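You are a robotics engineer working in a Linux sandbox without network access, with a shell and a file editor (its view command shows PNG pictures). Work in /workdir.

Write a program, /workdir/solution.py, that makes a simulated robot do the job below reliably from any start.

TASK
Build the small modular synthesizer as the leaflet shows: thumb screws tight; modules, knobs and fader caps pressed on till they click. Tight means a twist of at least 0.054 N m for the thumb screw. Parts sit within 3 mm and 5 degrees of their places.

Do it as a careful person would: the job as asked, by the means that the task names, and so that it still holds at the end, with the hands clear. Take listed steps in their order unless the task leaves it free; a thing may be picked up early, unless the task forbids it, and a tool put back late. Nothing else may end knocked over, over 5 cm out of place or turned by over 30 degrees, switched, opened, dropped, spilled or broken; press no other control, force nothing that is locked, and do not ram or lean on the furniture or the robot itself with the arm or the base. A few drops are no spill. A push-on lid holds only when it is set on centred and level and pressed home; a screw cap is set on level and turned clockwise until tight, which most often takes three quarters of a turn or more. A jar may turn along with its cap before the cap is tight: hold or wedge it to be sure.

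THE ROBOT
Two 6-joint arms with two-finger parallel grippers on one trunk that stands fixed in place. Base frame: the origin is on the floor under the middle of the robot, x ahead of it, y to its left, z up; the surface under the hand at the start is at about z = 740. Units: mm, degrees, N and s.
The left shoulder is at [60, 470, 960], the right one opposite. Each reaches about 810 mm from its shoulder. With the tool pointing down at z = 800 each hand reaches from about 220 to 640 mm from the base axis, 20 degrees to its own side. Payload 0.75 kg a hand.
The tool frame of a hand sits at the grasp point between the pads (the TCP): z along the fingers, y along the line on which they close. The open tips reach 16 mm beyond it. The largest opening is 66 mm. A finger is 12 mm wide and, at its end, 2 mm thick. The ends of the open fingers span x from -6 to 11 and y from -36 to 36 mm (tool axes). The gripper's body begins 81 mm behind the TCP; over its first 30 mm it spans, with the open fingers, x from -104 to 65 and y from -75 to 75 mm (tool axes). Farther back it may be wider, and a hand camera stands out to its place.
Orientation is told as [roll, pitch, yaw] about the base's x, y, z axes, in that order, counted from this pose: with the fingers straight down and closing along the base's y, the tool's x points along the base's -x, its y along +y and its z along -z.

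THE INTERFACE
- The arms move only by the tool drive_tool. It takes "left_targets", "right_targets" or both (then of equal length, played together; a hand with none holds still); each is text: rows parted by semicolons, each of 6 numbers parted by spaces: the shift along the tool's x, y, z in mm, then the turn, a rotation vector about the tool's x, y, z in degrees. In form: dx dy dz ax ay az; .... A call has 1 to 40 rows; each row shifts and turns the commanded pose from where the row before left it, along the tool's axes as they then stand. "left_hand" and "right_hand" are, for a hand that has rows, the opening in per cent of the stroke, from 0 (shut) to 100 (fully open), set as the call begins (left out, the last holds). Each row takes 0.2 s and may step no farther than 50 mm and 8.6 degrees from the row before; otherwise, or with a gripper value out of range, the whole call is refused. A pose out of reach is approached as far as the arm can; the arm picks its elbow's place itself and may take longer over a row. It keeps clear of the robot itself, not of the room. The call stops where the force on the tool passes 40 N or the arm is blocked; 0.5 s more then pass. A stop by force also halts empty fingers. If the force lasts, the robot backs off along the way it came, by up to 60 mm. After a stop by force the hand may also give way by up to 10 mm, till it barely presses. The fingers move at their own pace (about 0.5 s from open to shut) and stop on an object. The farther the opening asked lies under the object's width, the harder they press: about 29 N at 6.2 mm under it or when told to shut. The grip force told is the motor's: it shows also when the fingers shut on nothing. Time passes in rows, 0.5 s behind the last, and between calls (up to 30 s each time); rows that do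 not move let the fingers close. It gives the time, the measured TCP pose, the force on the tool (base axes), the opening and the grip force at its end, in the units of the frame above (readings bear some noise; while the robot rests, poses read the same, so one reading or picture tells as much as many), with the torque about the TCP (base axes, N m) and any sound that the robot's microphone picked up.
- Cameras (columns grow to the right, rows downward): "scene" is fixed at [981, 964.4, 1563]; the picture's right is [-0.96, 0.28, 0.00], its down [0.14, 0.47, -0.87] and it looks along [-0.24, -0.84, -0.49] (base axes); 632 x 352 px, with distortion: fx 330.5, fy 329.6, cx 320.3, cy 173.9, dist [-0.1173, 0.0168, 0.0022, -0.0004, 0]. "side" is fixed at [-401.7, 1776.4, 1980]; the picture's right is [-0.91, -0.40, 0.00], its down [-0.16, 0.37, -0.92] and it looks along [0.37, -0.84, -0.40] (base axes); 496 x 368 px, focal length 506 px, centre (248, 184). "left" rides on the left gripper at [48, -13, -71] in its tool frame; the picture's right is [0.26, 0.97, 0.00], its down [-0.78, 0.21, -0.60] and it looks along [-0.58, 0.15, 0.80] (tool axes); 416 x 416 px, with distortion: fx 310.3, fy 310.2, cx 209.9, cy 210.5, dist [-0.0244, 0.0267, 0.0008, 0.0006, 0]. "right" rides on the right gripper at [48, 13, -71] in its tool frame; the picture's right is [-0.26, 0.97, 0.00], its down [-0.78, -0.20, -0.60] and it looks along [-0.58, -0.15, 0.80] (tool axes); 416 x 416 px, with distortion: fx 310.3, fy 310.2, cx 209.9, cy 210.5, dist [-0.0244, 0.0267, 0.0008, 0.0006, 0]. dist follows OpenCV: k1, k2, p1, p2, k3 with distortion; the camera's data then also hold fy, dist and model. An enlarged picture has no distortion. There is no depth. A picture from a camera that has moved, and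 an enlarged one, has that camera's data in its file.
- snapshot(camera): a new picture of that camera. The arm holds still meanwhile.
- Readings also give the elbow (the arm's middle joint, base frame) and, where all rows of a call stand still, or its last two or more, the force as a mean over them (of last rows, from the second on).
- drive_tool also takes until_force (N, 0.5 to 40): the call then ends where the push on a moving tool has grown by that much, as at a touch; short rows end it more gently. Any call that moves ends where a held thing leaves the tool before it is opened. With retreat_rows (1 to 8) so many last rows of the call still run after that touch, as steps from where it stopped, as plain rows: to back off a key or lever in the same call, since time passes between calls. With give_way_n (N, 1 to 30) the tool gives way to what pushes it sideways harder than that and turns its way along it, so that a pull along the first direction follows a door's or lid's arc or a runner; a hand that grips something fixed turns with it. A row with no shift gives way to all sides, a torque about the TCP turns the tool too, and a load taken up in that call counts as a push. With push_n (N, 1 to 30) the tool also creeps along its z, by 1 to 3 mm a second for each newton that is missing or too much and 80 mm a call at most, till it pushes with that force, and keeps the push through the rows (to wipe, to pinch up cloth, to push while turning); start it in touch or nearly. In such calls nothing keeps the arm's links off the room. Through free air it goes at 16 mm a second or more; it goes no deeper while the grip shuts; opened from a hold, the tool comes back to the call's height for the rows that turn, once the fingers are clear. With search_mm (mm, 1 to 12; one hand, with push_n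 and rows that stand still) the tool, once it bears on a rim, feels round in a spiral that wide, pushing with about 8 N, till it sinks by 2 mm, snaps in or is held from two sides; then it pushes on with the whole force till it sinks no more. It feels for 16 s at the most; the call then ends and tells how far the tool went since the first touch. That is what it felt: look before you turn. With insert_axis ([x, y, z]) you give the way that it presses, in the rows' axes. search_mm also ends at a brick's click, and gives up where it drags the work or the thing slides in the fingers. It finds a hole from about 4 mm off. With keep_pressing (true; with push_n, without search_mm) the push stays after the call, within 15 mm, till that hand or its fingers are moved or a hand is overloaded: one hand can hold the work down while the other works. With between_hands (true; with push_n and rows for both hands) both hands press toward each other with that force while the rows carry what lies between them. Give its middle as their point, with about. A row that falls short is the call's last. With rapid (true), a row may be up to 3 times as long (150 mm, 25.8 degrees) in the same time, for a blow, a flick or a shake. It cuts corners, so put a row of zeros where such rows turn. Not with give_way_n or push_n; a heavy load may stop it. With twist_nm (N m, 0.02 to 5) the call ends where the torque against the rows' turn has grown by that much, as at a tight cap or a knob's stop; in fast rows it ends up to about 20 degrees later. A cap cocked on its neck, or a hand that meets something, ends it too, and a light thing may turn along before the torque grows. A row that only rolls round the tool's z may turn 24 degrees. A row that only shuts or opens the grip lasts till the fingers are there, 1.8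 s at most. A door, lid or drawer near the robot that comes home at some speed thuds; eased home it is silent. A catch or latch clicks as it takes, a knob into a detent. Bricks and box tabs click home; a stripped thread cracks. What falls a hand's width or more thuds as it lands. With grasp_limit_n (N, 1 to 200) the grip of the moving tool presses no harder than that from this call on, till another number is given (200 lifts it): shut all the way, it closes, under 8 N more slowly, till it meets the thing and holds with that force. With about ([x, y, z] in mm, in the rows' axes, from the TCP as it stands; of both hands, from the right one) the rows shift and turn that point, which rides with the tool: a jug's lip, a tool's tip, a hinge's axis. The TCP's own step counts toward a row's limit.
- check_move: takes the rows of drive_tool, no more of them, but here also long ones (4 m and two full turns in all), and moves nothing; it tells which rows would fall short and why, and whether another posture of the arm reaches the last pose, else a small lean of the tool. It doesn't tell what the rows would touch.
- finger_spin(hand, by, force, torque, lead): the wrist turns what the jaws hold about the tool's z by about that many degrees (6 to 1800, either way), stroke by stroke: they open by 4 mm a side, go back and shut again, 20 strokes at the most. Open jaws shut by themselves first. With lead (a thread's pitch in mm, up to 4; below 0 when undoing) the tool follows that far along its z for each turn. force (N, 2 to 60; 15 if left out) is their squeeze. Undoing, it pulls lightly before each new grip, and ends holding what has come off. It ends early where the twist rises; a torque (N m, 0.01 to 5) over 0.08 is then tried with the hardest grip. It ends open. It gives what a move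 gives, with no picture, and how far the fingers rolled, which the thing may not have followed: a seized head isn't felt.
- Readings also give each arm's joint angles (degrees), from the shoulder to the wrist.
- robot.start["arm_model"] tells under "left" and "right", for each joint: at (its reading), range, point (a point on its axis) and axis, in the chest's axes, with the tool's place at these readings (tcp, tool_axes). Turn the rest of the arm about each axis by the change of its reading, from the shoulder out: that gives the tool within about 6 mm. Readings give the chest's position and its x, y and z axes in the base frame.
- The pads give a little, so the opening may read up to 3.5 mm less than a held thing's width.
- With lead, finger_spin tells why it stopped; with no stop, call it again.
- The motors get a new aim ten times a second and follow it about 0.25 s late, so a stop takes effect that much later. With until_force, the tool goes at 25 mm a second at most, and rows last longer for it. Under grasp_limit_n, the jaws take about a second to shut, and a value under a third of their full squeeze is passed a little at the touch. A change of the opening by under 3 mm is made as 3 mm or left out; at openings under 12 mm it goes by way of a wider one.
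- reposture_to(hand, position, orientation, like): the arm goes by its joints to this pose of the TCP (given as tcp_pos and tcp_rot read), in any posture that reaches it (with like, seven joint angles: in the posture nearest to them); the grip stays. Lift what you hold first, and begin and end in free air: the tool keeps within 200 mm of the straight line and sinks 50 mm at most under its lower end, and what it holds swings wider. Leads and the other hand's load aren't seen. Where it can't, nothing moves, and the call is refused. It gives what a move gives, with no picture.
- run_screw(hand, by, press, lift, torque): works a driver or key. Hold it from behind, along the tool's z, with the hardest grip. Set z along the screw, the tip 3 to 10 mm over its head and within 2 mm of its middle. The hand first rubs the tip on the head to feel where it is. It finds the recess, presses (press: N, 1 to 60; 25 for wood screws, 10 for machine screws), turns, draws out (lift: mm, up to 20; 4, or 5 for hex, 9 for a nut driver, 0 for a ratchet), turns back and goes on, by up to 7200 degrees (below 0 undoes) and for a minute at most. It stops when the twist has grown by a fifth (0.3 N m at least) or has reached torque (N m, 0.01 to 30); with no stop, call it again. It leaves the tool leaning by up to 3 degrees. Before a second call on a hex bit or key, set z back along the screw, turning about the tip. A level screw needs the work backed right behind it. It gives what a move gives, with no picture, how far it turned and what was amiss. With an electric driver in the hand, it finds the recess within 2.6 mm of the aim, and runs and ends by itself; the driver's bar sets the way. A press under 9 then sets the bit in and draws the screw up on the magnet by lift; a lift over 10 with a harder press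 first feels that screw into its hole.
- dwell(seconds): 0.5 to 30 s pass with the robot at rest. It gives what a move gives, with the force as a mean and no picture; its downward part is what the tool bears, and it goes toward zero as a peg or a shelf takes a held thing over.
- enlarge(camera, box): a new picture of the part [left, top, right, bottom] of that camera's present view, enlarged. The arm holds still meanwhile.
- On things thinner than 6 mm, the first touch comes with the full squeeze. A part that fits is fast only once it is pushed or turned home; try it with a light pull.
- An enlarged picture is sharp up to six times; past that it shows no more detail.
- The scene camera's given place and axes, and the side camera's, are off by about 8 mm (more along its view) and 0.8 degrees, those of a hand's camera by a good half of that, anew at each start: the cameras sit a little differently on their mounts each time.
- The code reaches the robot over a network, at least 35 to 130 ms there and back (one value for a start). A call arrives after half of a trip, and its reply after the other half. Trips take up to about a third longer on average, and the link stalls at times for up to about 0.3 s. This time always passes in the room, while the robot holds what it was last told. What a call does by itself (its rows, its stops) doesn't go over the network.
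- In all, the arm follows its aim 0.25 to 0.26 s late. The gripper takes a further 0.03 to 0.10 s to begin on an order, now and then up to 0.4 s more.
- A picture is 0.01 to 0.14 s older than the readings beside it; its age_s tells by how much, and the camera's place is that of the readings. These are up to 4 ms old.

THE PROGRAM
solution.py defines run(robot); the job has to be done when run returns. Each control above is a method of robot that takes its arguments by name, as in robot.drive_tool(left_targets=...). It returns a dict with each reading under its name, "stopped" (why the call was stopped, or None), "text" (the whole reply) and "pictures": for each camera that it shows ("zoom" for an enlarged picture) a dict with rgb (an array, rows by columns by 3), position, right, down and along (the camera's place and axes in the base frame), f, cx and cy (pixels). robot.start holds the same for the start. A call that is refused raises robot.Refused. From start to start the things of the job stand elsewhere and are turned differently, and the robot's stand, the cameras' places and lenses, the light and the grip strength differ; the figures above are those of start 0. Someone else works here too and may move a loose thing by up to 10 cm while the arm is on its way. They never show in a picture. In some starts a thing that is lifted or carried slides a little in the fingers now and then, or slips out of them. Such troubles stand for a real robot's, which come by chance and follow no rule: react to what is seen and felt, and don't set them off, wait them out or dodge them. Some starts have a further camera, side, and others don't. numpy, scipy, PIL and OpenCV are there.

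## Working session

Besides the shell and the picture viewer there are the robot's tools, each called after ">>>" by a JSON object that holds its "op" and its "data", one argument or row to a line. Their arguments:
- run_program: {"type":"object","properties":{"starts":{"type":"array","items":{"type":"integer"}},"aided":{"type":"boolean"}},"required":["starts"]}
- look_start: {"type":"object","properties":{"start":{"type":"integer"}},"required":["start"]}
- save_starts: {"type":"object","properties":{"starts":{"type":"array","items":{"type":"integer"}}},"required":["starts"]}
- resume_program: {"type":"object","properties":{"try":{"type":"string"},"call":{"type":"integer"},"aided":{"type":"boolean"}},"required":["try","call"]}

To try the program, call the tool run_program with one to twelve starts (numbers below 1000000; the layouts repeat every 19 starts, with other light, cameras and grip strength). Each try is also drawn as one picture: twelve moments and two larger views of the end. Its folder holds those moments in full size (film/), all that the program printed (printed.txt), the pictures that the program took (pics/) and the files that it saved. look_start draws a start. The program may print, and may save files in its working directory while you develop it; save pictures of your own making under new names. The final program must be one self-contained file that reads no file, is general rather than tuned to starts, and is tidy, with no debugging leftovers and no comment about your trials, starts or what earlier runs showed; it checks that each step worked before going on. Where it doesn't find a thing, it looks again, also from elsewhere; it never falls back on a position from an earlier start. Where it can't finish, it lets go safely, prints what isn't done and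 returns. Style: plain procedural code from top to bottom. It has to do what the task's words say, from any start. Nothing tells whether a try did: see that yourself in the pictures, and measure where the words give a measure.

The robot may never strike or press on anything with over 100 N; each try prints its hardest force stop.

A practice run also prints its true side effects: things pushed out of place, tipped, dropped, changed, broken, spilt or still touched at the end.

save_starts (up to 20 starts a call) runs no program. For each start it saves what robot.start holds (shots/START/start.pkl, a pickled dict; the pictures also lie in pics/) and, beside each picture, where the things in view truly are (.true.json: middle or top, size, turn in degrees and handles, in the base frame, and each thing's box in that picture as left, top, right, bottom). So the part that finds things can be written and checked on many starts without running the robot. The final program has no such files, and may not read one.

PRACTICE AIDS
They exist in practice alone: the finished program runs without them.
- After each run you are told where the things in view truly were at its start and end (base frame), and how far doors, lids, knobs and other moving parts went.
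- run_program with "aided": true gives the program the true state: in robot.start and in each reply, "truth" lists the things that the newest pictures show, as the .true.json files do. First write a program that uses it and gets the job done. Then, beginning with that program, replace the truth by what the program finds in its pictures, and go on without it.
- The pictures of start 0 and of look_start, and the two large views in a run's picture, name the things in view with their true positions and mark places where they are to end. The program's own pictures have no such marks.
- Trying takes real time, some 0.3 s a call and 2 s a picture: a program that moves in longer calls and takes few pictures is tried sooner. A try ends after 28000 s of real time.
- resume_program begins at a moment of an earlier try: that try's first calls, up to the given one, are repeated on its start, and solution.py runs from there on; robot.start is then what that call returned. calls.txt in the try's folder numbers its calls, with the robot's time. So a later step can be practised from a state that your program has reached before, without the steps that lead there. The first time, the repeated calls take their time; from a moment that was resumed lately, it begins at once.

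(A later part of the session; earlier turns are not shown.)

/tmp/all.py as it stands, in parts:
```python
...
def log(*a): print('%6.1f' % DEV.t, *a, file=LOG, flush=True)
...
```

>>> {"op": "run_program", "data": {
  "starts": [39,41,42,43,44,46,52,74,47,48,51,53],
  "aided": true
}}

```text
start 39: the program ran to its end; ended at 2653 s after 2014 calls; force stops 0; side effects: none; picture: runs/028_start39/film.png
truly, at the start (base frame, mm): small synthesizer case middle [474.0, 35.0, 762.0], turned -78.0 degrees; walnut cheek middle [538.0, -255.0, 772.0], turned 0.0 degrees; walnut cheek middle [694.0, -315.0, 763.0], turned -9.0 degrees; oscillator module middle [429.0, 310.0, 773.0], turned 0.0 degrees; filter module middle [562.0, 310.0, 773.0], turned 0.0 degrees; envelope module middle [626.0, 310.0, 773.0], turned 0.0 degrees; mixer module middle [360.0, 310.0, 773.0], turned 0.0 degrees; output module middle [498.0, 310.0, 773.0], turned 0.0 degrees; thumb screw middle [511.0, -299.0, 756.0], turned 99.0 degrees; thumb screw middle [475.0, -219.0, 763.0], turned -90.0 degrees; thumb screw middle [475.0, -255.0, 763.0], turned -90.0 degrees; thumb screw middle [475.0, -291.0, 763.0], turned -90.0 degrees; thumb screw middle [509.0, -201.0, 756.0], turned -77.0 degrees; red topped knob middle [365.0, -230.0, 757.0], turned -90.0 degrees; red topped knob middle [443.0, -271.0, 757.0], turned -56.0 degrees; blue topped knob middle [589.0, -368.0, 748.0], turned 15.0 degrees
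truly, at the end (base frame, mm): small synthesizer case middle [339.0, 68.0, 762.0], turned -93.0 degrees; walnut cheek middle [332.0, -73.0, 771.0], turned -93.0 degrees; walnut cheek middle [347.0, 208.0, 771.0], turned 87.0 degrees; oscillator module middle [345.0, 165.0, 783.0], turned -93.0 degrees; filter module middle [342.0, 111.0, 783.0], turned -93.0 degrees; envelope module middle [339.0, 63.0, 783.0], turned -94.0 degrees; mixer module middle [337.0, 14.0, 783.0], turned -93.0 degrees; output module middle [334.0, -35.0, 783.0], turned -93.0 degrees; thumb screw middle [280.0, 17.0, 788.0], turned -102.0 degrees; blue topped knob middle [328.0, 112.0, 797.0], turned 171.0 degrees; blue topped knob middle [362.0, 110.0, 797.0], turned -143.0 degrees; yellow topped knob middle [359.0, 61.0, 797.0], turned 80.0 degrees; white topped knob middle [338.0, -35.0, 797.0], turned 153.0 degrees; green fader cap middle [323.0, 15.0, 797.0], turned 86.0 degrees; green fader cap middle [359.0, 13.0, 797.0], turned 86.0 degrees; module holder middle [495.0, 310.0, 757.0], turned 0.0 degrees
Mishap: the two arms see the case at different places
Mishap: the screw isn't on its seat
Mishap: the screw is not between the fingers
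The synthesizer is built.

start 41: the program ran to its end; ended at 2278 s after 1688 calls; force stops 0; side effects: none; picture: runs/028_start41/film.png
truly, at the start (base frame, mm): small synthesizer case middle [426.0, -6.0, 762.0], turned -100.0 degrees; walnut cheek middle [488.0, -305.0, 772.0], turned 0.0 degrees; walnut cheek middle [631.0, -373.0, 763.0], turned -26.0 degrees; oscillator module middle [377.0, 292.0, 773.0], turned 7.0 degrees; filter module middle [509.0, 308.0, 773.0], turned 7.0 degrees; envelope module middle [629.0, 380.0, 761.0], turned -11.0 degrees; mixer module middle [309.0, 283.0, 773.0], turned 7.0 degrees; output module middle [446.0, 300.0, 773.0], turned 7.0 degrees; thumb screw middle [457.0, -239.0, 756.0], turned 158.0 degrees; thumb screw middle [425.0, -269.0, 763.0], turned -90.0 degrees; thumb screw middle [452.0, -315.0, 756.0], turned 55.0 degrees; thumb screw middle [457.0, -366.0, 756.0], turned 74.0 degrees; thumb screw middle [404.0, -327.0, 756.0], turned 87.0 degrees; red topped knob middle [565.0, -418.0, 748.0], turned 101.0 degrees; red topped knob middle [370.0, -330.0, 757.0], turned -90.0 degrees; blue topped knob middle [315.0, -380.0, 757.0], turned -90.0 degrees
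truly, at the end (base frame, mm): small synthesizer case middle [421.0, -10.0, 762.0], turned -100.0 degrees; walnut cheek middle [397.0, -148.0, 771.0], turned 80.0 degrees; walnut cheek middle [446.0, 128.0, 771.0], turned -100.0 degrees; oscillator module middle [438.0, 86.0, 783.0], turned -100.0 degrees; filter module middle [429.0, 33.0, 783.0], turned -100.0 degrees; envelope module middle [420.0, -15.0, 783.0], turned -100.0 degrees; mixer module middle [411.0, -63.0, 783.0], turned -100.0 degrees; output module middle [403.0, -111.0, 783.0], turned -99.0 degrees; thumb screw middle [372.0, 43.0, 788.0], turned -45.0 degrees; thumb screw middle [382.0, 96.0, 788.0], turned 92.0 degrees; thumb screw middle [364.0, -5.0, 788.0], turned 144.0 degrees; thumb screw middle [355.0, -53.0, 788.0], turned 71.0 degrees; thumb screw middle [347.0, -101.0, 788.0], turned -30.0 degrees; red topped knob middle [424.0, 89.0, 797.0], turned 149.0 degrees; red topped knob middle [458.0, 83.0, 797.0], turned 30.0 degrees; blue topped knob middle [415.0, 36.0, 797.0], turned 24.0 degrees
Mishap: the grasp of the screw failed
Mishap: stopped in row 6 (right hand): the held thing left the tool; the commanded pose is now the measured one
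The synthesizer is built.

start 42: the program ran to its end; ended at 1924 s after 1473 calls; force stops 0; side effects: none; picture: runs/028_start42/film.png
truly, at the start (base frame, mm): small synthesizer case middle [446.0, -76.0, 762.0], turned -93.0 degrees; walnut cheek middle [438.0, -355.0, 772.0], turned 0.0 degrees; walnut cheek middle [568.0, -396.0, 763.0], turned -149.0 degrees; oscillator module middle [334.0, 240.0, 773.0], turned 8.0 degrees; filter module middle [466.0, 258.0, 773.0], turned 8.0 degrees; envelope module middle [530.0, 267.0, 773.0], turned 8.0 degrees; mixer module middle [266.0, 230.0, 773.0], turned 8.0 degrees; output module middle [403.0, 249.0, 773.0], turned 8.0 degrees; thumb screw middle [375.0, -283.0, 763.0], turned -90.0 degrees; thumb screw middle [375.0, -319.0, 763.0], turned -90.0 degrees; thumb screw middle [375.0, -355.0, 763.0], turned -90.0 degrees; thumb screw middle [375.0, -391.0, 763.0], turned -90.0 degrees; thumb screw middle [375.0, -427.0, 763.0], turned -90.0 degrees; red topped knob middle [247.0, -468.0, 748.0], turned 43.0 degrees; red topped knob middle [330.0, -384.0, 757.0], turned 152.0 degrees; blue topped knob middle [265.0, -430.0, 757.0], turned -90.0 degrees
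truly, at the end (base frame, mm): small synthesizer case middle [439.0, -77.0, 762.0], turned -93.0 degrees; walnut cheek middle [432.0, -217.0, 771.0], turned -93.0 degrees; walnut cheek middle [446.0, 64.0, 771.0], turned 87.0 degrees; oscillator module middle [443.0, 21.0, 783.0], turned -93.0 degrees; filter module middle [441.0, -33.0, 783.0], turned -92.0 degrees; envelope module middle [438.0, -82.0, 783.0], turned -92.0 degrees; mixer module middle [436.0, -131.0, 783.0], turned -93.0 degrees; output module middle [433.0, -179.0, 783.0], turned -93.0 degrees; thumb screw middle [386.0, 23.0, 788.0], turned -74.0 degrees; thumb screw middle [384.0, -30.0, 788.0], turned -138.0 degrees; thumb screw middle [381.0, -79.0, 788.0], turned -146.0 degrees; thumb screw middle [379.0, -128.0, 788.0], turned 137.0 degrees; red topped knob middle [429.0, 21.0, 797.0], turned -84.0 degrees; red topped knob middle [463.0, 20.0, 797.0], turned -144.0 degrees; blue topped knob middle [427.0, -33.0, 797.0], turned 18.0 degrees; blue topped knob middle [461.0, -34.0, 797.0], turned 157.0 degrees
The synthesizer is built.

start 43: the program ran to its end; ended at 3414 s after 2291 calls; force stops 0; side effects: skiff screw2 on the floor; picture: runs/028_start43/film.png
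truly, at the start (base frame, mm): small synthesizer case middle [451.0, 83.0, 762.0], turned -80.0 degrees; walnut cheek middle [488.0, -205.0, 772.0], turned 0.0 degrees; walnut cheek middle [630.0, -243.0, 763.0], turned -20.0 degrees; oscillator module middle [385.0, 350.0, 773.0], turned 1.0 degrees; filter module middle [518.0, 353.0, 773.0], turned 1.0 degrees; envelope module middle [642.0, 443.0, 759.0], turned 179.0 degrees; mixer module middle [316.0, 348.0, 773.0], turned 1.0 degrees; output module middle [454.0, 351.0, 773.0], turned 1.0 degrees; thumb screw middle [425.0, -133.0, 763.0], turned -90.0 degrees; thumb screw middle [425.0, -169.0, 763.0], turned -90.0 degrees; thumb screw middle [425.0, -205.0, 763.0], turned -90.0 degrees; thumb screw middle [425.0, -241.0, 763.0], turned -90.0 degrees; thumb screw middle [425.0, -277.0, 763.0], turned -90.0 degrees; red topped knob middle [315.0, -180.0, 757.0], turned -90.0 degrees; red topped knob middle [370.0, -230.0, 757.0], turned -90.0 degrees; blue topped knob middle [548.0, -318.0, 748.0], turned -4.0 degrees
truly, at the end (base frame, mm): small synthesizer case middle [444.0, 83.0, 762.0], turned -80.0 degrees; walnut cheek middle [468.0, -55.0, 771.0], turned 100.0 degrees; walnut cheek middle [421.0, 222.0, 771.0], turned 100.0 degrees; oscillator module middle [428.0, 180.0, 783.0], turned -80.0 degrees; filter module middle [437.0, 127.0, 783.0], turned -80.0 degrees; envelope module middle [445.0, 79.0, 783.0], turned -81.0 degrees; mixer module middle [453.0, 30.0, 783.0], turned -80.0 degrees; output module middle [461.0, -18.0, 783.0], turned -80.0 degrees; thumb screw middle [381.0, 117.0, 788.0], turned 118.0 degrees; thumb screw middle [389.0, 69.0, 788.0], turned 140.0 degrees; thumb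 screw middle [397.0, 21.0, 788.0], turned -18.0 degrees; blue topped knob middle [548.0, -318.0, 748.0], turned -3.0 degrees; blue topped knob middle [368.0, -132.0, 757.0], turned -91.0 degrees; yellow topped knob middle [367.0, -282.0, 757.0], turned -91.0 degrees; green fader cap middle [368.0, -182.0, 757.0], turned -91.0 degrees; module holder middle [450.0, 351.0, 757.0], turned 1.0 degrees
Mishap: the screw isn't on its seat
Mishap: no screw is found
Mishap: no screw is found
Mishap: no screw is found
Mishap: no screw is found
Mishap: no screw is found
Mishap: no screw is found
Mishap: no screw is found
Not done: screw, red knob, red knob, blue knob, blue knob, yellow knob, white knob, cap, cap

start 44: the program ran to its end; ended at 2217 s after 1711 calls; force stops 0; side effects: none; picture: runs/028_start44/film.png
truly, at the start (base frame, mm): small synthesizer case middle [443.0, 78.0, 762.0], turned -84.0 degrees; walnut cheek middle [438.0, -205.0, 772.0], turned 0.0 degrees; walnut cheek middle [575.0, -242.0, 768.0], turned 131.0 degrees; oscillator module middle [329.0, 360.0, 773.0], turned 0.0 degrees; filter module middle [462.0, 360.0, 773.0], turned 0.0 degrees; envelope module middle [616.0, 388.0, 759.0], turned 16.0 degrees; mixer module middle [260.0, 360.0, 773.0], turned 0.0 degrees; output module middle [398.0, 360.0, 773.0], turned 0.0 degrees; thumb screw middle [375.0, -133.0, 763.0], turned -90.0 degrees; thumb screw middle [375.0, -169.0, 763.0], turned -90.0 degrees; thumb screw middle [375.0, -205.0, 763.0], turned -90.0 degrees; thumb screw middle [406.0, -171.0, 756.0], turned -7.0 degrees; thumb screw middle [401.0, -285.0, 756.0], turned 123.0 degrees; red topped knob middle [284.0, -319.0, 748.0], turned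 26.0 degrees; red topped knob middle [320.0, -230.0, 757.0], turned -90.0 degrees; blue topped knob middle [473.0, -235.0, 757.0], turned -136.0 degrees
truly, at the end (base frame, mm): small synthesizer case middle [437.0, 79.0, 762.0], turned -84.0 degrees; walnut cheek middle [452.0, -60.0, 771.0], turned 96.0 degrees; walnut cheek middle [423.0, 219.0, 771.0], turned -84.0 degrees; oscillator module middle [427.0, 176.0, 783.0], turned -84.0 degrees; filter module middle [433.0, 123.0, 783.0], turned -84.0 degrees; envelope module middle [438.0, 74.0, 783.0], turned -84.0 degrees; mixer module middle [443.0, 26.0, 783.0], turned -84.0 degrees; output module middle [448.0, -23.0, 783.0], turned -84.0 degrees; thumb screw middle [370.0, 170.0, 788.0], turned -64.0 degrees; thumb screw middle [376.0, 117.0, 788.0], turned -89.0 degrees; thumb screw middle [381.0, 68.0, 788.0], turned 39.0 degrees; thumb screw middle [386.0, 20.0, 788.0], turned -74.0 degrees; thumb screw middle [392.0, -29.0, 788.0], turned 166.0 degrees; red topped knob middle [413.0, 175.0, 797.0], turned 180.0 degrees; red topped knob middle [447.0, 178.0, 797.0], turned -131.0 degrees; blue topped knob middle [419.0, 121.0, 797.0], turned -72.0 degrees
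Mishap: the cheek doesn't go in
The synthesizer is built.

start 46: the program ran to its end; ended at 3082 s after 2221 calls; force stops 0; side effects: none; picture: runs/028_start46/film.png
truly, at the start (base frame, mm): small synthesizer case middle [433.0, 43.0, 762.0], turned -99.0 degrees; walnut cheek middle [438.0, -255.0, 772.0], turned 0.0 degrees; walnut cheek middle [545.0, -314.0, 769.0], turned 152.0 degrees; oscillator module middle [324.0, 329.0, 773.0], turned -7.0 degrees; filter module middle [456.0, 313.0, 773.0], turned -7.0 degrees; envelope module middle [599.0, 339.0, 759.0], turned 128.0 degrees; mixer module middle [255.0, 337.0, 773.0], turned -7.0 degrees; output module middle [392.0, 321.0, 773.0], turned -7.0 degrees; thumb screw middle [408.0, -180.0, 755.0], turned -151.0 degrees; thumb screw middle [403.0, -252.0, 755.0], turned -74.0 degrees; thumb screw middle [403.0, -289.0, 755.0], turned -105.0 degrees; thumb screw middle [350.0, -213.0, 755.0], turned -37.0 degrees; thumb screw middle [375.0, -327.0, 763.0], turned -90.0 degrees; red topped knob middle [417.0, -350.0, 757.0], turned -116.0 degrees; red topped knob middle [320.0, -280.0, 757.0], turned -90.0 degrees; blue topped knob middle [286.0, -180.0, 757.0], turned -138.0 degrees
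truly, at the end (base frame, mm): small synthesizer case middle [430.0, 38.0, 762.0], turned -97.0 degrees; walnut cheek middle [448.0, 178.0, 771.0], turned 82.0 degrees; walnut cheek middle [413.0, -101.0, 771.0], turned 82.0 degrees; oscillator module middle [443.0, 135.0, 783.0], turned -98.0 degrees; filter module middle [436.0, 82.0, 783.0], turned -97.0 degrees; envelope module middle [430.0, 33.0, 783.0], turned -97.0 degrees; mixer module middle [423.0, -15.0, 783.0], turned -97.0 degrees; output module middle [417.0, -63.0, 783.0], turned -98.0 degrees; thumb screw middle [379.0, 89.0, 788.0], turned -29.0 degrees; thumb screw middle [373.0, 41.0, 788.0], turned 67.0 degrees; thumb screw middle [367.0, -8.0, 788.0], turned -104.0 degrees; red topped knob middle [411.0, -351.0, 757.0], turned -116.0 degrees; red topped knob middle [314.0, -281.0, 757.0], turned -90.0 degrees; blue topped knob middle [280.0, -181.0, 757.0], turned -138.0 degrees; blue topped knob middle [314.0, -181.0, 757.0], turned -90.0 degrees; yellow topped knob middle [314.0, -331.0, 757.0], turned -90.0 degrees
Mishap: the cheek doesn't go in
Mishap: the cheek doesn't go in
Mishap: stopped in row 3 (right hand): the held thing left the tool; the commanded pose is now the measured one
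Mishap: stopped in row 3 (right hand): the held thing left the tool; the commanded pose is now the measured one
Mishap: stopped in row 7 (right hand): the held thing left the tool; the commanded pose is now the measured one
Mishap: the screw isn't fast
Mishap: no screw is found
Mishap: no screw is found
Mishap: no screw is found
Not done: screw, red knob, red knob, blue knob, blue knob, yellow knob, white knob, cap, cap

start 52: the program ran to its end; ended at 2160 s after 1641 calls; force stops 1, the hardest at 40 N; side effects: none; picture: runs/028_start52/film.png
truly, at the start (base frame, mm): small synthesizer case middle [399.0, -8.0, 762.0], turned -116.0 degrees; walnut cheek middle [438.0, -305.0, 772.0], turned 0.0 degrees; walnut cheek middle [556.0, -353.0, 769.0], turned -128.0 degrees; oscillator module middle [327.0, 267.0, 773.0], turned 6.0 degrees; filter module middle [459.0, 281.0, 773.0], turned 6.0 degrees; envelope module middle [597.0, 353.0, 759.0], turned 147.0 degrees; mixer module middle [258.0, 259.0, 773.0], turned 6.0 degrees; output module middle [395.0, 274.0, 773.0], turned 6.0 degrees; thumb screw middle [404.0, -271.0, 755.0], turned -110.0 degrees; thumb screw middle [375.0, -269.0, 763.0], turned -90.0 degrees; thumb screw middle [403.0, -223.0, 755.0], turned -19.0 degrees; thumb screw middle [346.0, -237.0, 755.0], turned -102.0 degrees; thumb screw middle [375.0, -377.0, 763.0], turned -90.0 degrees; red topped knob middle [320.0, -330.0, 757.0], turned -90.0 degrees; blue topped knob middle [245.0, -398.0, 757.0], turned -57.0 degrees; blue topped knob middle [320.0, -230.0, 757.0], turned -90.0 degrees
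truly, at the end (base frame, mm): small synthesizer case middle [396.0, -14.0, 762.0], turned -114.0 degrees; walnut cheek middle [338.0, -142.0, 771.0], turned -115.0 degrees; walnut cheek middle [453.0, 114.0, 771.0], turned -114.0 degrees; oscillator module middle [436.0, 75.0, 783.0], turned -114.0 degrees; filter module middle [414.0, 26.0, 783.0], turned -114.0 degrees; envelope module middle [394.0, -18.0, 783.0], turned -113.0 degrees; mixer module middle [374.0, -63.0, 783.0], turned -113.0 degrees; output module middle [354.0, -107.0, 783.0], turned -114.0 degrees; thumb screw middle [302.0, -84.0, 788.0], turned -92.0 degrees; thumb screw middle [384.0, 99.0, 788.0], turned -180.0 degrees; thumb screw middle [322.0, -39.0, 788.0], turned -135.0 degrees; thumb screw middle [342.0, 5.0, 788.0], turned -91.0 degrees; thumb screw middle [362.0, 50.0, 788.0], turned -149.0 degrees; red topped knob middle [454.0, 67.0, 797.0], turned 40.0 degrees; red topped knob middle [423.0, 81.0, 797.0], turned -134.0 degrees; blue topped knob middle [401.0, 32.0, 797.0], turned 26.0 degrees
Mishap: the cheek slipped out of the fingers
Mishap: the white module isn't on its seat
Mishap: stopped in row 3 (right hand): the held thing left the tool; the commanded pose is now the measured one
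Mishap: stopped in row 3 (left hand): the force on the tool passed its limit at 40 N (the readings are from after the stop) (hand on the other arm); the commanded pose is now the measured one
The synthesizer is built.

start 74: the program ran to its end; ended at 3795 s after 2513 calls; force stops 1, the hardest at 50 N; side effects: none; picture: runs/028_start74/film.png
truly, at the start (base frame, mm): small synthesizer case middle [420.0, -11.0, 762.0], turned -97.0 degrees; walnut cheek middle [438.0, -305.0, 772.0], turned 0.0 degrees; walnut cheek middle [571.0, -286.0, 748.0], turned -9.0 degrees; oscillator module middle [329.0, 279.0, 773.0], turned 15.0 degrees; filter module middle [457.0, 314.0, 773.0], turned 15.0 degrees; envelope module middle [519.0, 331.0, 773.0], turned 15.0 degrees; mixer module middle [262.0, 261.0, 773.0], turned 15.0 degrees; output module middle [395.0, 297.0, 773.0], turned 15.0 degrees; thumb screw middle [403.0, -383.0, 755.0], turned 61.0 degrees; blue topped knob middle [262.0, -273.0, 757.0], turned -117.0 degrees; blue topped knob middle [320.0, -230.0, 757.0], turned -90.0 degrees; yellow topped knob middle [320.0, -380.0, 757.0], turned -90.0 degrees; white topped knob middle [275.0, -186.0, 748.0], turned -174.0 degrees; green fader cap middle [429.0, -421.0, 748.0], turned -95.0 degrees; green fader cap middle [320.0, -280.0, 757.0], turned -90.0 degrees; knob board middle [380.0, -305.0, 750.0], turned -90.0 degrees
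truly, at the end (base frame, mm): small synthesizer case middle [381.0, -43.0, 762.0], turned -18.0 degrees; walnut cheek middle [576.0, -150.0, 748.0], turned -11.0 degrees; walnut cheek middle [247.0, -1.0, 771.0], turned 162.0 degrees; oscillator module middle [288.0, -14.0, 783.0], turned -18.0 degrees; filter module middle [339.0, -30.0, 783.0], turned -18.0 degrees; envelope module middle [386.0, -45.0, 783.0], turned -17.0 degrees; mixer module middle [433.0, -60.0, 783.0], turned -17.0 degrees; output module middle [479.0, -74.0, 783.0], turned -17.0 degrees; thumb screw middle [271.0, -68.0, 788.0], turned 125.0 degrees; thumb screw middle [462.0, -129.0, 789.0], turned -145.0 degrees; thumb screw middle [369.0, -99.0, 788.0], turned -111.0 degrees; thumb screw middle [415.0, -114.0, 788.0], turned -101.0 degrees; thumb screw middle [322.0, -84.0, 788.0], turned -7.0 degrees; red topped knob middle [254.0, -422.0, 748.0], turned -26.0 degrees; red topped knob middle [312.0, -326.0, 757.0], turned -7.0 degrees; blue topped knob middle [257.0, -281.0, 757.0], turned -116.0 degrees
Mishap: the screw couldn't be grasped where it lay
Mishap: the screw isn't fast
Mishap: the screw slipped out of the fingers
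Mishap: no screw is found
Mishap: no screw is found
Mishap: no screw is found
Mishap: no screw is found
Mishap: no screw is found
Mishap: the grasp of the case failed
Mishap: the case has moved
Mishap: the grasp of the case failed
Not done: screw, red knob, red knob, blue knob, blue knob, yellow knob, white knob, cap, cap

start 47: the program ran to its end; ended at 708 s after 459 calls; force stops 0; side effects: none; picture: runs/028_start47/film.png
truly, at the start (base frame, mm): small synthesizer case middle [492.0, 144.0, 762.0], turned -87.0 degrees; walnut cheek middle [488.0, -155.0, 772.0], turned 0.0 degrees; walnut cheek middle [621.0, -158.0, 763.0], turned 15.0 degrees; oscillator module middle [376.0, 406.0, 773.0], turned 3.0 degrees; filter module middle [508.0, 412.0, 773.0], turned 3.0 degrees; envelope module middle [596.0, 512.0, 759.0], turned -88.0 degrees; mixer module middle [307.0, 403.0, 773.0], turned 3.0 degrees; output module middle [444.0, 409.0, 773.0], turned 3.0 degrees; thumb screw middle [446.0, -76.0, 756.0], turned 155.0 degrees; thumb screw middle [455.0, -216.0, 756.0], turned -131.0 degrees; thumb screw middle [457.0, -116.0, 756.0], turned -141.0 degrees; thumb screw middle [425.0, -191.0, 763.0], turned -90.0 degrees; thumb screw middle [425.0, -227.0, 763.0], turned -90.0 degrees; red topped knob middle [302.0, -154.0, 757.0], turned 0.0 degrees; red topped knob middle [370.0, -180.0, 757.0], turned -90.0 degrees; blue topped knob middle [310.0, -264.0, 748.0], turned 106.0 degrees
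truly, at the end (base frame, mm): small synthesizer case middle [491.0, 144.0, 762.0], turned -87.0 degrees; walnut cheek middle [512.0, -32.0, 748.0], turned 90.0 degrees; walnut cheek middle [498.0, 4.0, 771.0], turned -87.0 degrees; oscillator module middle [376.0, 406.0, 773.0], turned 3.0 degrees; filter module middle [508.0, 412.0, 773.0], turned 3.0 degrees; envelope module middle [596.0, 512.0, 759.0], turned -88.0 degrees; mixer module middle [307.0, 403.0, 773.0], turned 3.0 degrees; output module middle [444.0, 409.0, 773.0], turned 3.0 degrees; thumb screw middle [442.0, -78.0, 755.0], turned -159.0 degrees; thumb screw middle [455.0, -120.0, 755.0], turned -106.0 degrees; white topped knob middle [403.0, -61.0, 757.0], turned 3.0 degrees; green fader cap middle [376.0, -268.0, 746.0], turned -152.0 degrees; module holder middle [442.0, 409.0, 757.0], turned 3.0 degrees; knob board middle [429.0, -156.0, 750.0], turned -90.0 degrees
Mishap: the cheek isn't fast
Mishap: the cheek couldn't be grasped where it lay
Mishap: the cheek couldn't be grasped where it lay
Mishap: the cheek couldn't be grasped where it lay
Mishap: the cheek couldn't be grasped where it lay
Mishap: the cheek couldn't be grasped where it lay
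Mishap: the cheek couldn't be grasped where it lay
Mishap: the cheek couldn't be grasped where it lay
Not done: cheek, red module, blue module, yellow module, green module, white module, screw, screw, screw, screw, screw, red knob, red knob, blue knob, blue knob, yellow knob, white knob, cap, cap

start 48: the program ran to its end; ended at 2282 s after 1684 calls; force stops 0; side effects: none; picture: runs/028_start48/film.png
truly, at the start (base frame, mm): small synthesizer case middle [420.0, 124.0, 762.0], turned -91.0 degrees; walnut cheek middle [488.0, -155.0, 772.0], turned 0.0 degrees; walnut cheek middle [624.0, -81.0, 763.0], turned 0.0 degrees; oscillator module middle [378.0, 467.0, 773.0], turned -6.0 degrees; filter module middle [510.0, 453.0, 773.0], turned -6.0 degrees; envelope module middle [645.0, 466.0, 759.0], turned 111.0 degrees; mixer module middle [310.0, 475.0, 773.0], turned -6.0 degrees; output module middle [447.0, 460.0, 773.0], turned -6.0 degrees; thumb screw middle [425.0, -83.0, 763.0], turned -90.0 degrees; thumb screw middle [425.0, -119.0, 763.0], turned -90.0 degrees; thumb screw middle [457.0, -119.0, 756.0], turned 55.0 degrees; thumb screw middle [425.0, -191.0, 763.0], turned -90.0 degrees; thumb screw middle [444.0, -227.0, 756.0], turned -123.0 degrees; red topped knob middle [290.0, -118.0, 757.0], turned 95.0 degrees; red topped knob middle [370.0, -180.0, 757.0], turned -90.0 degrees; blue topped knob middle [299.0, -227.0, 757.0], turned -178.0 degrees
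truly, at the end (base frame, mm): small synthesizer case middle [415.0, 128.0, 762.0], turned -91.0 degrees; walnut cheek middle [413.0, -13.0, 771.0], turned 89.0 degrees; walnut cheek middle [418.0, 268.0, 771.0], turned 89.0 degrees; oscillator module middle [417.0, 225.0, 783.0], turned -91.0 degrees; filter module middle [416.0, 171.0, 783.0], turned -91.0 degrees; envelope module middle [415.0, 123.0, 783.0], turned -91.0 degrees; mixer module middle [414.0, 74.0, 783.0], turned -90.0 degrees; output module middle [413.0, 25.0, 783.0], turned -91.0 degrees; thumb screw middle [360.0, 226.0, 788.0], turned -28.0 degrees; thumb screw middle [359.0, 172.0, 788.0], turned -9.0 degrees; thumb screw middle [357.0, 75.0, 788.0], turned -69.0 degrees; thumb screw middle [358.0, 124.0, 788.0], turned -48.0 degrees; thumb screw middle [356.0, 26.0, 788.0], turned 121.0 degrees; red topped knob middle [437.0, 225.0, 797.0], turned -179.0 degrees; red topped knob middle [403.0, 225.0, 797.0], turned 109.0 degrees; blue topped knob middle [402.0, 172.0, 797.0], turned -99.0 degrees
Mishap: the screw couldn't be grasped where it lay
The synthesizer is built.

start 51: the program ran to its end; ended at 3486 s after 2326 calls; force stops 0; side effects: none; picture: runs/028_start51/film.png
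truly, at the start (base frame, mm): small synthesizer case middle [419.0, -81.0, 762.0], turned -90.0 degrees; walnut cheek middle [488.0, -355.0, 772.0], turned 0.0 degrees; walnut cheek middle [635.0, -302.0, 763.0], turned -178.0 degrees; oscillator module middle [376.0, 241.0, 773.0], turned 9.0 degrees; filter module middle [507.0, 262.0, 773.0], turned 9.0 degrees; envelope module middle [630.0, 339.0, 759.0], turned -142.0 degrees; mixer module middle [308.0, 230.0, 773.0], turned 9.0 degrees; output module middle [444.0, 252.0, 773.0], turned 9.0 degrees; thumb screw middle [455.0, -363.0, 755.0], turned 80.0 degrees; thumb screw middle [404.0, -360.0, 755.0], turned -168.0 degrees; thumb screw middle [425.0, -391.0, 763.0], turned -90.0 degrees; thumb screw middle [406.0, -430.0, 756.0], turned -8.0 degrees; red topped knob middle [315.0, -330.0, 757.0], turned -90.0 degrees; red topped knob middle [370.0, -380.0, 757.0], turned -90.0 degrees; blue topped knob middle [365.0, -482.0, 748.0], turned 166.0 degrees; blue topped knob middle [370.0, -280.0, 757.0], turned -90.0 degrees
truly, at the end (base frame, mm): small synthesizer case middle [413.0, -83.0, 762.0], turned -90.0 degrees; walnut cheek middle [415.0, -223.0, 771.0], turned -90.0 degrees; walnut cheek middle [413.0, 58.0, 771.0], turned 90.0 degrees; oscillator module middle [413.0, 15.0, 783.0], turned -90.0 degrees; filter module middle [413.0, -39.0, 783.0], turned -89.0 degrees; envelope module middle [413.0, -88.0, 783.0], turned -90.0 degrees; mixer module middle [414.0, -137.0, 783.0], turned -90.0 degrees; output module middle [414.0, -185.0, 783.0], turned -89.0 degrees; thumb screw middle [356.0, -88.0, 788.0], turned 97.0 degrees; thumb screw middle [356.0, -39.0, 788.0], turned 27.0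 degrees; thumb screw middle [357.0, -137.0, 788.0], turned -143.0 degrees; thumb screw middle [356.0, 15.0, 788.0], turned -146.0 degrees; thumb screw middle [357.0, -186.0, 788.0], turned -49.0 degrees; red topped knob middle [312.0, -339.0, 757.0], turned -89.0 degrees; red topped knob middle [368.0, -388.0, 757.0], turned -89.0 degrees; blue topped knob middle [365.0, -482.0, 748.0], turned 166.0 degrees
Mishap: the screw couldn't be grasped where it lay
Mishap: the screw isn't fast
Mishap: no screw is found
Mishap: no screw is found
Mishap: no screw is found
Mishap: no screw is found
Mishap: no screw is found
Mishap: no screw is found
Not done: screw, red knob, red knob, blue knob, blue knob, yellow knob, white knob, cap, cap

start 53: the program ran to its end; ended at 2491 s after 1809 calls; force stops 0; side effects: none; picture: runs/028_start53/film.png
truly, at the start (base frame, mm): small synthesizer case middle [542.0, -68.0, 762.0], turned -103.0 degrees; walnut cheek middle [538.0, -355.0, 772.0], turned 0.0 degrees; walnut cheek middle [668.0, -433.0, 763.0], turned -149.0 degrees; oscillator module middle [430.0, 187.0, 773.0], turned -2.0 degrees; filter module middle [563.0, 183.0, 773.0], turned -2.0 degrees; envelope module middle [627.0, 181.0, 773.0], turned -2.0 degrees; mixer module middle [361.0, 189.0, 773.0], turned -2.0 degrees; output module middle [499.0, 185.0, 773.0], turned -2.0 degrees; thumb screw middle [475.0, -283.0, 763.0], turned -90.0 degrees; thumb screw middle [475.0, -319.0, 763.0], turned -90.0 degrees; thumb screw middle [501.0, -309.0, 756.0], turned -157.0 degrees; thumb screw middle [503.0, -398.0, 756.0], turned -159.0 degrees; thumb screw middle [502.0, -348.0, 756.0], turned 24.0 degrees; red topped knob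 middle [365.0, -330.0, 757.0], turned -90.0 degrees; red topped knob middle [438.0, -370.0, 757.0], turned -41.0 degrees; blue topped knob middle [365.0, -430.0, 757.0], turned -90.0 degrees
truly, at the end (base frame, mm): small synthesizer case middle [534.0, -68.0, 762.0], turned -103.0 degrees; walnut cheek middle [503.0, -205.0, 771.0], turned -103.0 degrees; walnut cheek middle [566.0, 69.0, 771.0], turned 77.0 degrees; oscillator module middle [556.0, 27.0, 783.0], turned -103.0 degrees; filter module middle [544.0, -26.0, 783.0], turned -103.0 degrees; envelope module middle [533.0, -73.0, 783.0], turned -103.0 degrees; mixer module middle [522.0, -121.0, 783.0], turned -103.0 degrees; output module middle [511.0, -168.0, 783.0], turned -103.0 degrees; thumb screw middle [501.0, 39.0, 788.0], turned 160.0 degrees; thumb screw middle [489.0, -13.0, 788.0], turned -170.0 degrees; thumb screw middle [478.0, -61.0, 788.0], turned -144.0 degrees; thumb screw middle [467.0, -108.0, 788.0], turned -63.0 degrees; thumb screw middle [456.0, -156.0, 788.0], turned -82.0 degrees; red topped knob middle [576.0, 22.0, 797.0], turned -33.0 degrees; red topped knob middle [543.0, 30.0, 797.0], turned -172.0 degrees; blue topped knob middle [531.0, -23.0, 797.0], turned 8.0 degrees
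Mishap: the yellow module slipped out of the fingers
Mishap: the screw isn't fast
Mishap: the case has moved
Mishap: stopped in row 7 (right hand): the held thing left the tool; the commanded pose is now the measured one
Mishap: stopped in row 1 (right hand): the held thing left the tool; the commanded pose is now the measured one
Mishap: the screw couldn't be grasped where it lay
The synthesizer is built.
```

```bash
cd /workdir
cat dev/lg; dev/lg 028_start51 "STEP|STROKE|MISHAP|LEFT|DRAG|REFIT|FOUND" 150 | grep -B14 -A3 "isn't fast"; dev/lg 028_start46 "STEP|STROKE|MISHAP|LEFT|DRAG|REFIT|FOUND" 150 | grep -B14 -A3 "isn't fast"
```

```text
#!/bin/bash
# lg RUN [pattern]
grep -E "${2:-STEP|plan|GRIP|LAID|PECK|LEFT|PRESSED|STROKE|MISHAP|FAILED|DOUBT|work pose|fits}" /workdir/runs/$1*/log.txt | cut -c1-${3:-210}; grep -A30 CRASH /workdir/runs/$1*/log.txt | tail -12
1679.2 REFIT screw False 0.72 [0. 0. 0. 0. 0. 0.]
1693.7 REFIT screw False 0.76 [0. 0. 0. 0. 0. 0.]
1702.4 REFIT case False 0.6 [0. 0. 0. 0. 0. 0.]
1765.6 FOUND AGAIN True holder [436.2 251.1 740.1] yaw 9.1 tilt 0.0
1793.4 LEFT screw [-0.02 -0.19  4.61 -1.03 -1.33  0.  ] False
1809.5 STROKE right 160.0 0 12.4 [ -0.02  -0.19   4.61  -2.02   0.27 119.99]
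1823.4 STROKE right 160.0 0 11.8 [ -0.11  -0.1    3.86  -2.04   0.21 119.99]
1838.8 STROKE right 159.0 0 11.8 [ -0.14  -0.03   3.28  -2.08   0.11 119.99]
1851.0 STROKE right 159.0 0 12.1 [ -0.14   0.04   2.82  -2.1    0.03 119.99]
1861.8 STROKE right 160.0 0 11.8 [ -0.14   0.04   2.82  -2.1    0.03 119.99]
1872.9 STROKE right 159.0 0 12.1 [ -0.14   0.04   2.82  -2.1    0.03 119.99]
1884.8 STROKE right 149.0 1 11.8 [  0.46   1.73   3.16  -2.08  -0.19 120.08]
1896.0 STROKE right -157.0 1 12.7 [  0.34   1.86   2.89  -2.11  -0.26 120.08]
1901.8 STROKE right -160.0 1 12.4 [  0.3    1.84   3.    -2.11  -0.37 120.08]
1904.4 MISHAP the screw isn't fast
1909.0 STEP 11 screw
2180.2 MISHAP no screw is found
2185.8 STEP 11 screw
2031.6 MISHAP stopped in row 7 (right hand): the held thing left the tool; the commanded pose is now the measured one
2036.4 STEP 11 screw
2078.6 REFIT screw False 0.73 [0. 0. 0. 0. 0. 0.]
2081.4 REFIT screw False 0.79 [0. 0. 0. 0. 0. 0.]
2143.3 LEFT screw [-0.4  -0.32  4.8  -0.86 -1.36  0.  ] False
2160.8 STROKE right 160.0 0 12.1 [ 0.29 -0.06  4.78 -1.83  0.7  29.96]
2174.5 STROKE right 160.0 0 11.9 [ 0.32  0.01  4.51 -1.83  0.67 29.96]
2187.2 STROKE right 159.0 0 12.1 [ 0.32  0.01  4.51 -1.83  0.67 29.96]
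2198.6 STROKE right 159.0 0 11.9 [ 0.32  0.01  4.51 -1.83  0.67 29.96]
2214.5 STROKE right 160.0 0 12.1 [ 0.32  0.01  4.51 -1.83  0.67 29.96]
2229.0 STROKE right 159.0 0 11.9 [ 1.2   2.22  4.73 -1.64  0.7  29.9 ]
2242.0 STROKE right 155.0 1 12.2 [ 1.3   2.19  4.39 -1.58  0.69 29.91]
2252.2 STROKE right -148.0 1 11.9 [ 1.5   2.26  3.78 -1.48  0.69 29.91]
2257.5 STROKE right -146.0 1 12.1 [ 1.39  2.34  3.91 -1.42  0.71 29.91]
2260.7 MISHAP the screw isn't fast
2266.3 STEP 11 screw
2506.0 MISHAP no screw is found
2508.2 STEP 11 screw
```

```bash
cd /workdir; P="STEP|STROKE|MISHAP|LEFT|PECK|PRESSED|DRAG|FOUND|GRIP"; dev/lg 028_start43 "$P" 130 | grep -B7 -A1 "isn't on"; echo; dev/lg 028_start39 "$P" 130 | grep -B5 -A14 "isn't on"; echo; dev/lg 028_start47 "$P" 130 | head -14
```

```text
1062.8 STROKE left -152.0 1 12.5 [  0.26  -0.2    0.77  -0.32   2.3  149.99]
1071.5 STROKE left -136.0 1 12.5 [  0.27  -0.18   0.8   -0.23   2.27 149.99]
1078.8 STROKE left -157.0 1 11.6 [  0.27  -0.24   0.73  -0.14   2.19 149.99]
1081.6 STEP 9 screw
1094.4 GRIP screw 12.2 14 [-0.66 -1.01  1.17]
1111.9 PECK screw [0. 0. 0.] [-1.39 -1.31  5.7  -1.05  0.71  0.19] [1. 9. 8.]
1116.7 LEFT screw [-0. -0.  5.  0. -0. -0.] False
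1129.3 MISHAP the screw isn't on its seat
1132.3 STEP 9 screw

1296.9 GRIP screw 11.8 14 [0.28 0.03 1.08]
1311.0 PECK screw [0. 0. 0.] [ 0.64  0.07  1.6  -0.18 -0.5  -0.  ] [-6.  0. 10.]
1324.0 GRIP screw 12.3 14 [0.62 1.24 0.82]
1338.2 PECK screw [0. 0. 0.] [ 1.12  0.94  3.53 -0.34  0.72 -0.  ] [-3. -8.  8.]
1342.1 LEFT screw [-0.  0.  5.  0. -0.  0.] False
1358.7 MISHAP the screw isn't on its seat
1361.7 STEP 9 screw
1378.4 GRIP screw 11.8 14 [ 0.43 -0.79  0.14]
1399.5 GRIP screw 11.8 14 [-1.51  0.23 -0.56]
1417.4 PECK screw [0. 0. 0.] [ 0.18 -0.32  5.8   1.23 -0.24 -1.1 ] [  2. -12.   8.]
1421.4 LEFT screw [-0.05 -0.19  4.9   0.16  0.58  0.  ] False
1443.0 STROKE left 160.0 0 12.0 [  0.28   0.2    5.    -1.35   2.1  -29.99]
1453.6 STROKE left 160.0 0 12.0 [  0.35   0.24   4.55  -1.35   2.11 -29.99]
1467.0 STROKE left 159.0 0 11.8 [  0.41   0.32   3.86  -1.36   2.11 -29.99]
1476.4 STROKE left 160.0 0 12.0 [  0.48   0.32   3.4   -1.37   2.1  -29.99]
1488.3 STROKE left 159.0 0 12.0 [  0.55   0.42   2.91  -1.42   2.12 -29.99]
1501.0 STROKE left 159.0 0 11.8 [  0.61   0.49   2.46  -1.44   2.14 -29.99]
1514.1 STROKE left 159.0 0 12.1 [  0.66   0.56   1.88  -1.44   2.15 -29.99]
1523.8 STROKE left -147.0 1 12.3 [  0.69   0.6    1.4   -1.45   2.14 -29.99]
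1529.0 STROKE left -153.0 1 12.0 [  0.63   0.67   1.59  -1.49   2.11 -29.99]

 272.6 STEP 0 cheek
 283.6 GRIP cheek 15.2 16 [-0.39 -0.7  -0.38]
 310.2 PECK cheek [0. 0. 0.] [-2.37 -3.13 -4.71  0.77  1.05  0.45] [-14. -17.   2.]
 322.5 PECK cheek [0. 0. 0.] [-0.76  1.43 12.34  1.35  1.44  0.09] [-11. -14.  11.]
 326.4 LEFT cheek [-1.57 -1.2   0.93 -0.3  -0.97  0.38] False
 332.6 PRESSED False right [ -2.74  -5.28 -18.61] [ 0.9  0.4 15.1]
 335.4 MISHAP the cheek isn't fast
 340.1 STEP 0 cheek
 364.6 GRIP cheek 16.8 16 [-0.53  0.28 -0.55]
 390.3 PECK cheek [0. 0. 0.] [0.05 0.4  3.19 0.74 2.03 0.54] [8. 9. 8.]
 394.2 LEFT cheek [-0.12 -0.76  0.18  0.11 -0.02  0.4 ] False
 404.8 PRESSED False right [ 0.04 -1.02 -0.85] [ 6.31  7.55 15.47]
 407.5 STEP 1 cheek
 433.3 DRAG cheek [495.9 -40.9 748.2] yaw -54.9 tilt 89.4 [ 0.71 -0.71  0.  ] [-0.37 -1.51 -1.61] [9.9 6.7 7.9]
```

```bash
cd /workdir && cat > dev/seg <<'EOF'
#!/bin/bash
# seg RUN t0 t1 [exclude] [width]
awk -v a=$2 -v b=$3 '$1+0>=a && $1+0<=b' /workdir/runs/$1/log.txt | grep -a -v -E "${4:- \. [lr] }" | sed 's/  */ /g' | cut -c1-${5:-150}
EOF
chmod +x dev/seg; dev/seg 028_start43 1100 1130; echo; dev/seg 028_start39 1330 1359; echo; dev/seg 028_start47 283 333 " \. [lr] |in tool"
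```

```text
1102.4 view 184 watch 1_finger:0.40 -1_finger:0.06 1_finger:0.47 case:0.92 screw:0.93
1102.4 screw [251.6 68.5 833.4] yaw -152.9 tilt 1.3 in tool [ 0.26 -0.05 -5.21] [ 0.09 -0. -1. ]
1103.8 view 185 watch 1_finger:0.40 -1_finger:0.06 1_finger:0.47 case:0.91 screw:0.76
1103.8 screw [245.4 62.4 809.4] yaw -152.6 tilt 2.7 in tool [ 0.13 -0.06 -5.12] [ 0.11 -0. -0.99]
1108.9 rel [ 0. 0.68 11.79 -1.32 0.13 0.06]
1109.9 rel [-0.68 0.75 8.98 -1.11 0.5 0.16]
1110.9 rel [-1.03 -0.15 7.72 -1.13 0.58 0.02]
1111.9 rel [-1.39 -1.31 5.7 -1.05 0.71 0.19]
1111.9 PECK screw [0. 0. 0.] [-1.39 -1.31 5.7 -1.05 0.71 0.19] [1. 9. 8.]
1116.7 REFIT screw False 0.6 [0. 0. 0. 0. 0. 0.]
1116.7 view 186 watch 1_finger:0.40 -1_finger:0.06 1_finger:0.47 case:0.94 screw:0.13
1116.7 screw [246.3 66.1 799.9] yaw -152.4 tilt 0.4 in tool [-0.34 -0.24 33.01] [ 0.09 -0.02 -1. ]
1116.7 LEFT screw [-0. -0. 5. 0. -0. -0.] False
1126.5 view 187 look 1_finger:0.40 -1_finger:0.06 1_finger:0.47 case:0.95
1129.3 view 188 look 1_finger:0.40 -1_finger:0.06 1_finger:0.47 case:0.94
1129.3 fits screw s0.52 a0.18 [224. 80. 789.] tilt 174 hz -10 hx 179 | s0.46 a0.17 [225. 79. 790.] tilt 88 hz -101 hx -105
1129.3 MISHAP the screw isn't on its seat

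1333.0 view 282 watch -1_finger:0.00 1_finger:0.00 -1_finger:0.26 1_finger:0.53 case:0.93 screw:0.90
1333.0 screw [307.2 68.8 830.6] yaw -166.5 tilt 1.4 in tool [ 0.1 0.04 -4.19] [ 0.2 0. -0.98]
1334.3 view 283 watch -1_finger:0.00 1_finger:0.00 -1_finger:0.26 1_finger:0.53 case:0.91 screw:0.84
1334.3 screw [307.3 71.2 814.1] yaw -166.7 tilt 1.1 in tool [-0.1 0.09 -3.84] [ 0.2 0. -0.98]
1336.3 rel [ 0.93 -0.54 6.99 -0.49 0.71 0.31]
1337.3 rel [ 1.01 -0.58 6.82 -0.5 0.69 0.37]
1338.2 rel [ 1.12 0.94 3.53 -0.34 0.72 -0. ]
1338.2 PECK screw [0. 0. 0.] [ 1.12 0.94 3.53 -0.34 0.72 -0. ] [-3. -8. 8.]
1342.1 REFIT screw False 0.6 [0. 0. 0. 0. 0. 0.]
1342.1 view 284 watch -1_finger:0.00 1_finger:0.00 -1_finger:0.26 1_finger:0.53 case:0.89 screw:0.25
1342.1 screw [306.2 71.7 799.8] yaw -166.6 tilt 0.7 in tool [-7.71 -1.93 30.27] [ 0.2 -0. -0.98]
1342.1 LEFT screw [-0. 0. 5. 0. -0. 0.] False
1351.3 view 285 look -1_finger:0.00 1_finger:0.00 -1_finger:0.26 1_finger:0.53 case:0.88
1353.8 view 286 look -1_finger:0.00 1_finger:0.00 -1_finger:0.26 1_finger:0.53 case:0.96
1353.8 fits screw s0.68 a0.42 [327. 74. 793.] tilt 91 hz 7 hx -159 | s0.63 a0.35 [325. 75. 795.] tilt 4 hz 0 hx 1
1358.7 view 288 look -1_finger:0.00 1_finger:0.00 -1_finger:0.26 1_finger:0.53 case:0.90
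1358.7 fits screw s0.65 a0.28 [327. 74. 793.] tilt 89 hz 8 hx -10
1358.7 MISHAP the screw isn't on its seat

 283.6 GRIP cheek 15.2 16 [-0.39 -0.7 -0.38]
 283.6 view 97 watch 1_finger:0.17 -1_finger:0.00 1_finger:0.11 board:0.97 cheek:0.85 screw:0.89
 294.2 view 98 watch 1_finger:0.17 -1_finger:0.00 1_finger:0.11 case:0.94 board:0.85 cheek:0.86 screw:0.69
 297.4 view 99 watch 1_finger:0.17 -1_finger:0.00 1_finger:0.11 case:0.95 board:0.77 cheek:0.84
 303.4 rel [ 1.19 0.85 19.77 -0.51 1.55 -0.46]
 304.4 rel [ 1.31 0.93 15.99 -0.65 1.87 -0.46]
 305.4 rel [ 1.08 0.82 15.76 -0.72 1.83 -0.1 ]
 306.3 rel [ 0.19 -1.75 5.91 -1.03 2.16 0.55]
 307.3 rel [ 0.03 -1.75 5.77 -0.82 2.05 0.53]
 308.3 rel [-1.48 -3.37 -2.23 -0.2 2.13 0.96]
 309.2 rel [-2.96 -3.17 -4.9 0.9 2.12 0.99]
 310.2 rel [-2.37 -3.13 -4.71 0.77 1.05 0.45]
 310.2 PECK cheek [0. 0. 0.] [-2.37 -3.13 -4.71 0.77 1.05 0.45] [-14. -17. 2.]
 315.4 view 100 watch 1_finger:0.17 -1_finger:0.00 1_finger:0.11 case:0.92 board:0.74 cheek:0.84
 317.5 rel [ 0.35 -0.07 20.23 1.12 1.05 0.04]
 318.5 rel [ 0.37 -0.06 16.55 1.17 1.18 0.1 ]
 319.4 rel [ 0.45 -0.18 15.19 1.13 1.13 0.05]
 320.5 rel [ 0.45 0.84 13.02 1.41 1.32 -0.12]
 321.4 rel [ 0.43 0.92 12.68 1.48 1.4 -0.09]
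 322.5 rel [-0.76 1.43 12.34 1.35 1.44 0.09]
 322.5 PECK cheek [0. 0. 0.] [-0.76 1.43 12.34 1.35 1.44 0.09] [-11. -14. 11.]
 326.4 view 101 watch 1_finger:0.17 -1_finger:0.00 1_finger:0.11 case:0.87 board:0.86 cheek:0.71 screw:0.57
 326.4 LEFT cheek [-1.57 -1.2 0.93 -0.3 -0.97 0.38] False
 328.3 view 102 watch 1_finger:0.17 -1_finger:0.00 1_finger:0.11 case:0.83 cheek:0.57
 332.6 PRESSED False right [ -2.74 -5.28 -18.61] [ 0.9 0.4 15.1]
```

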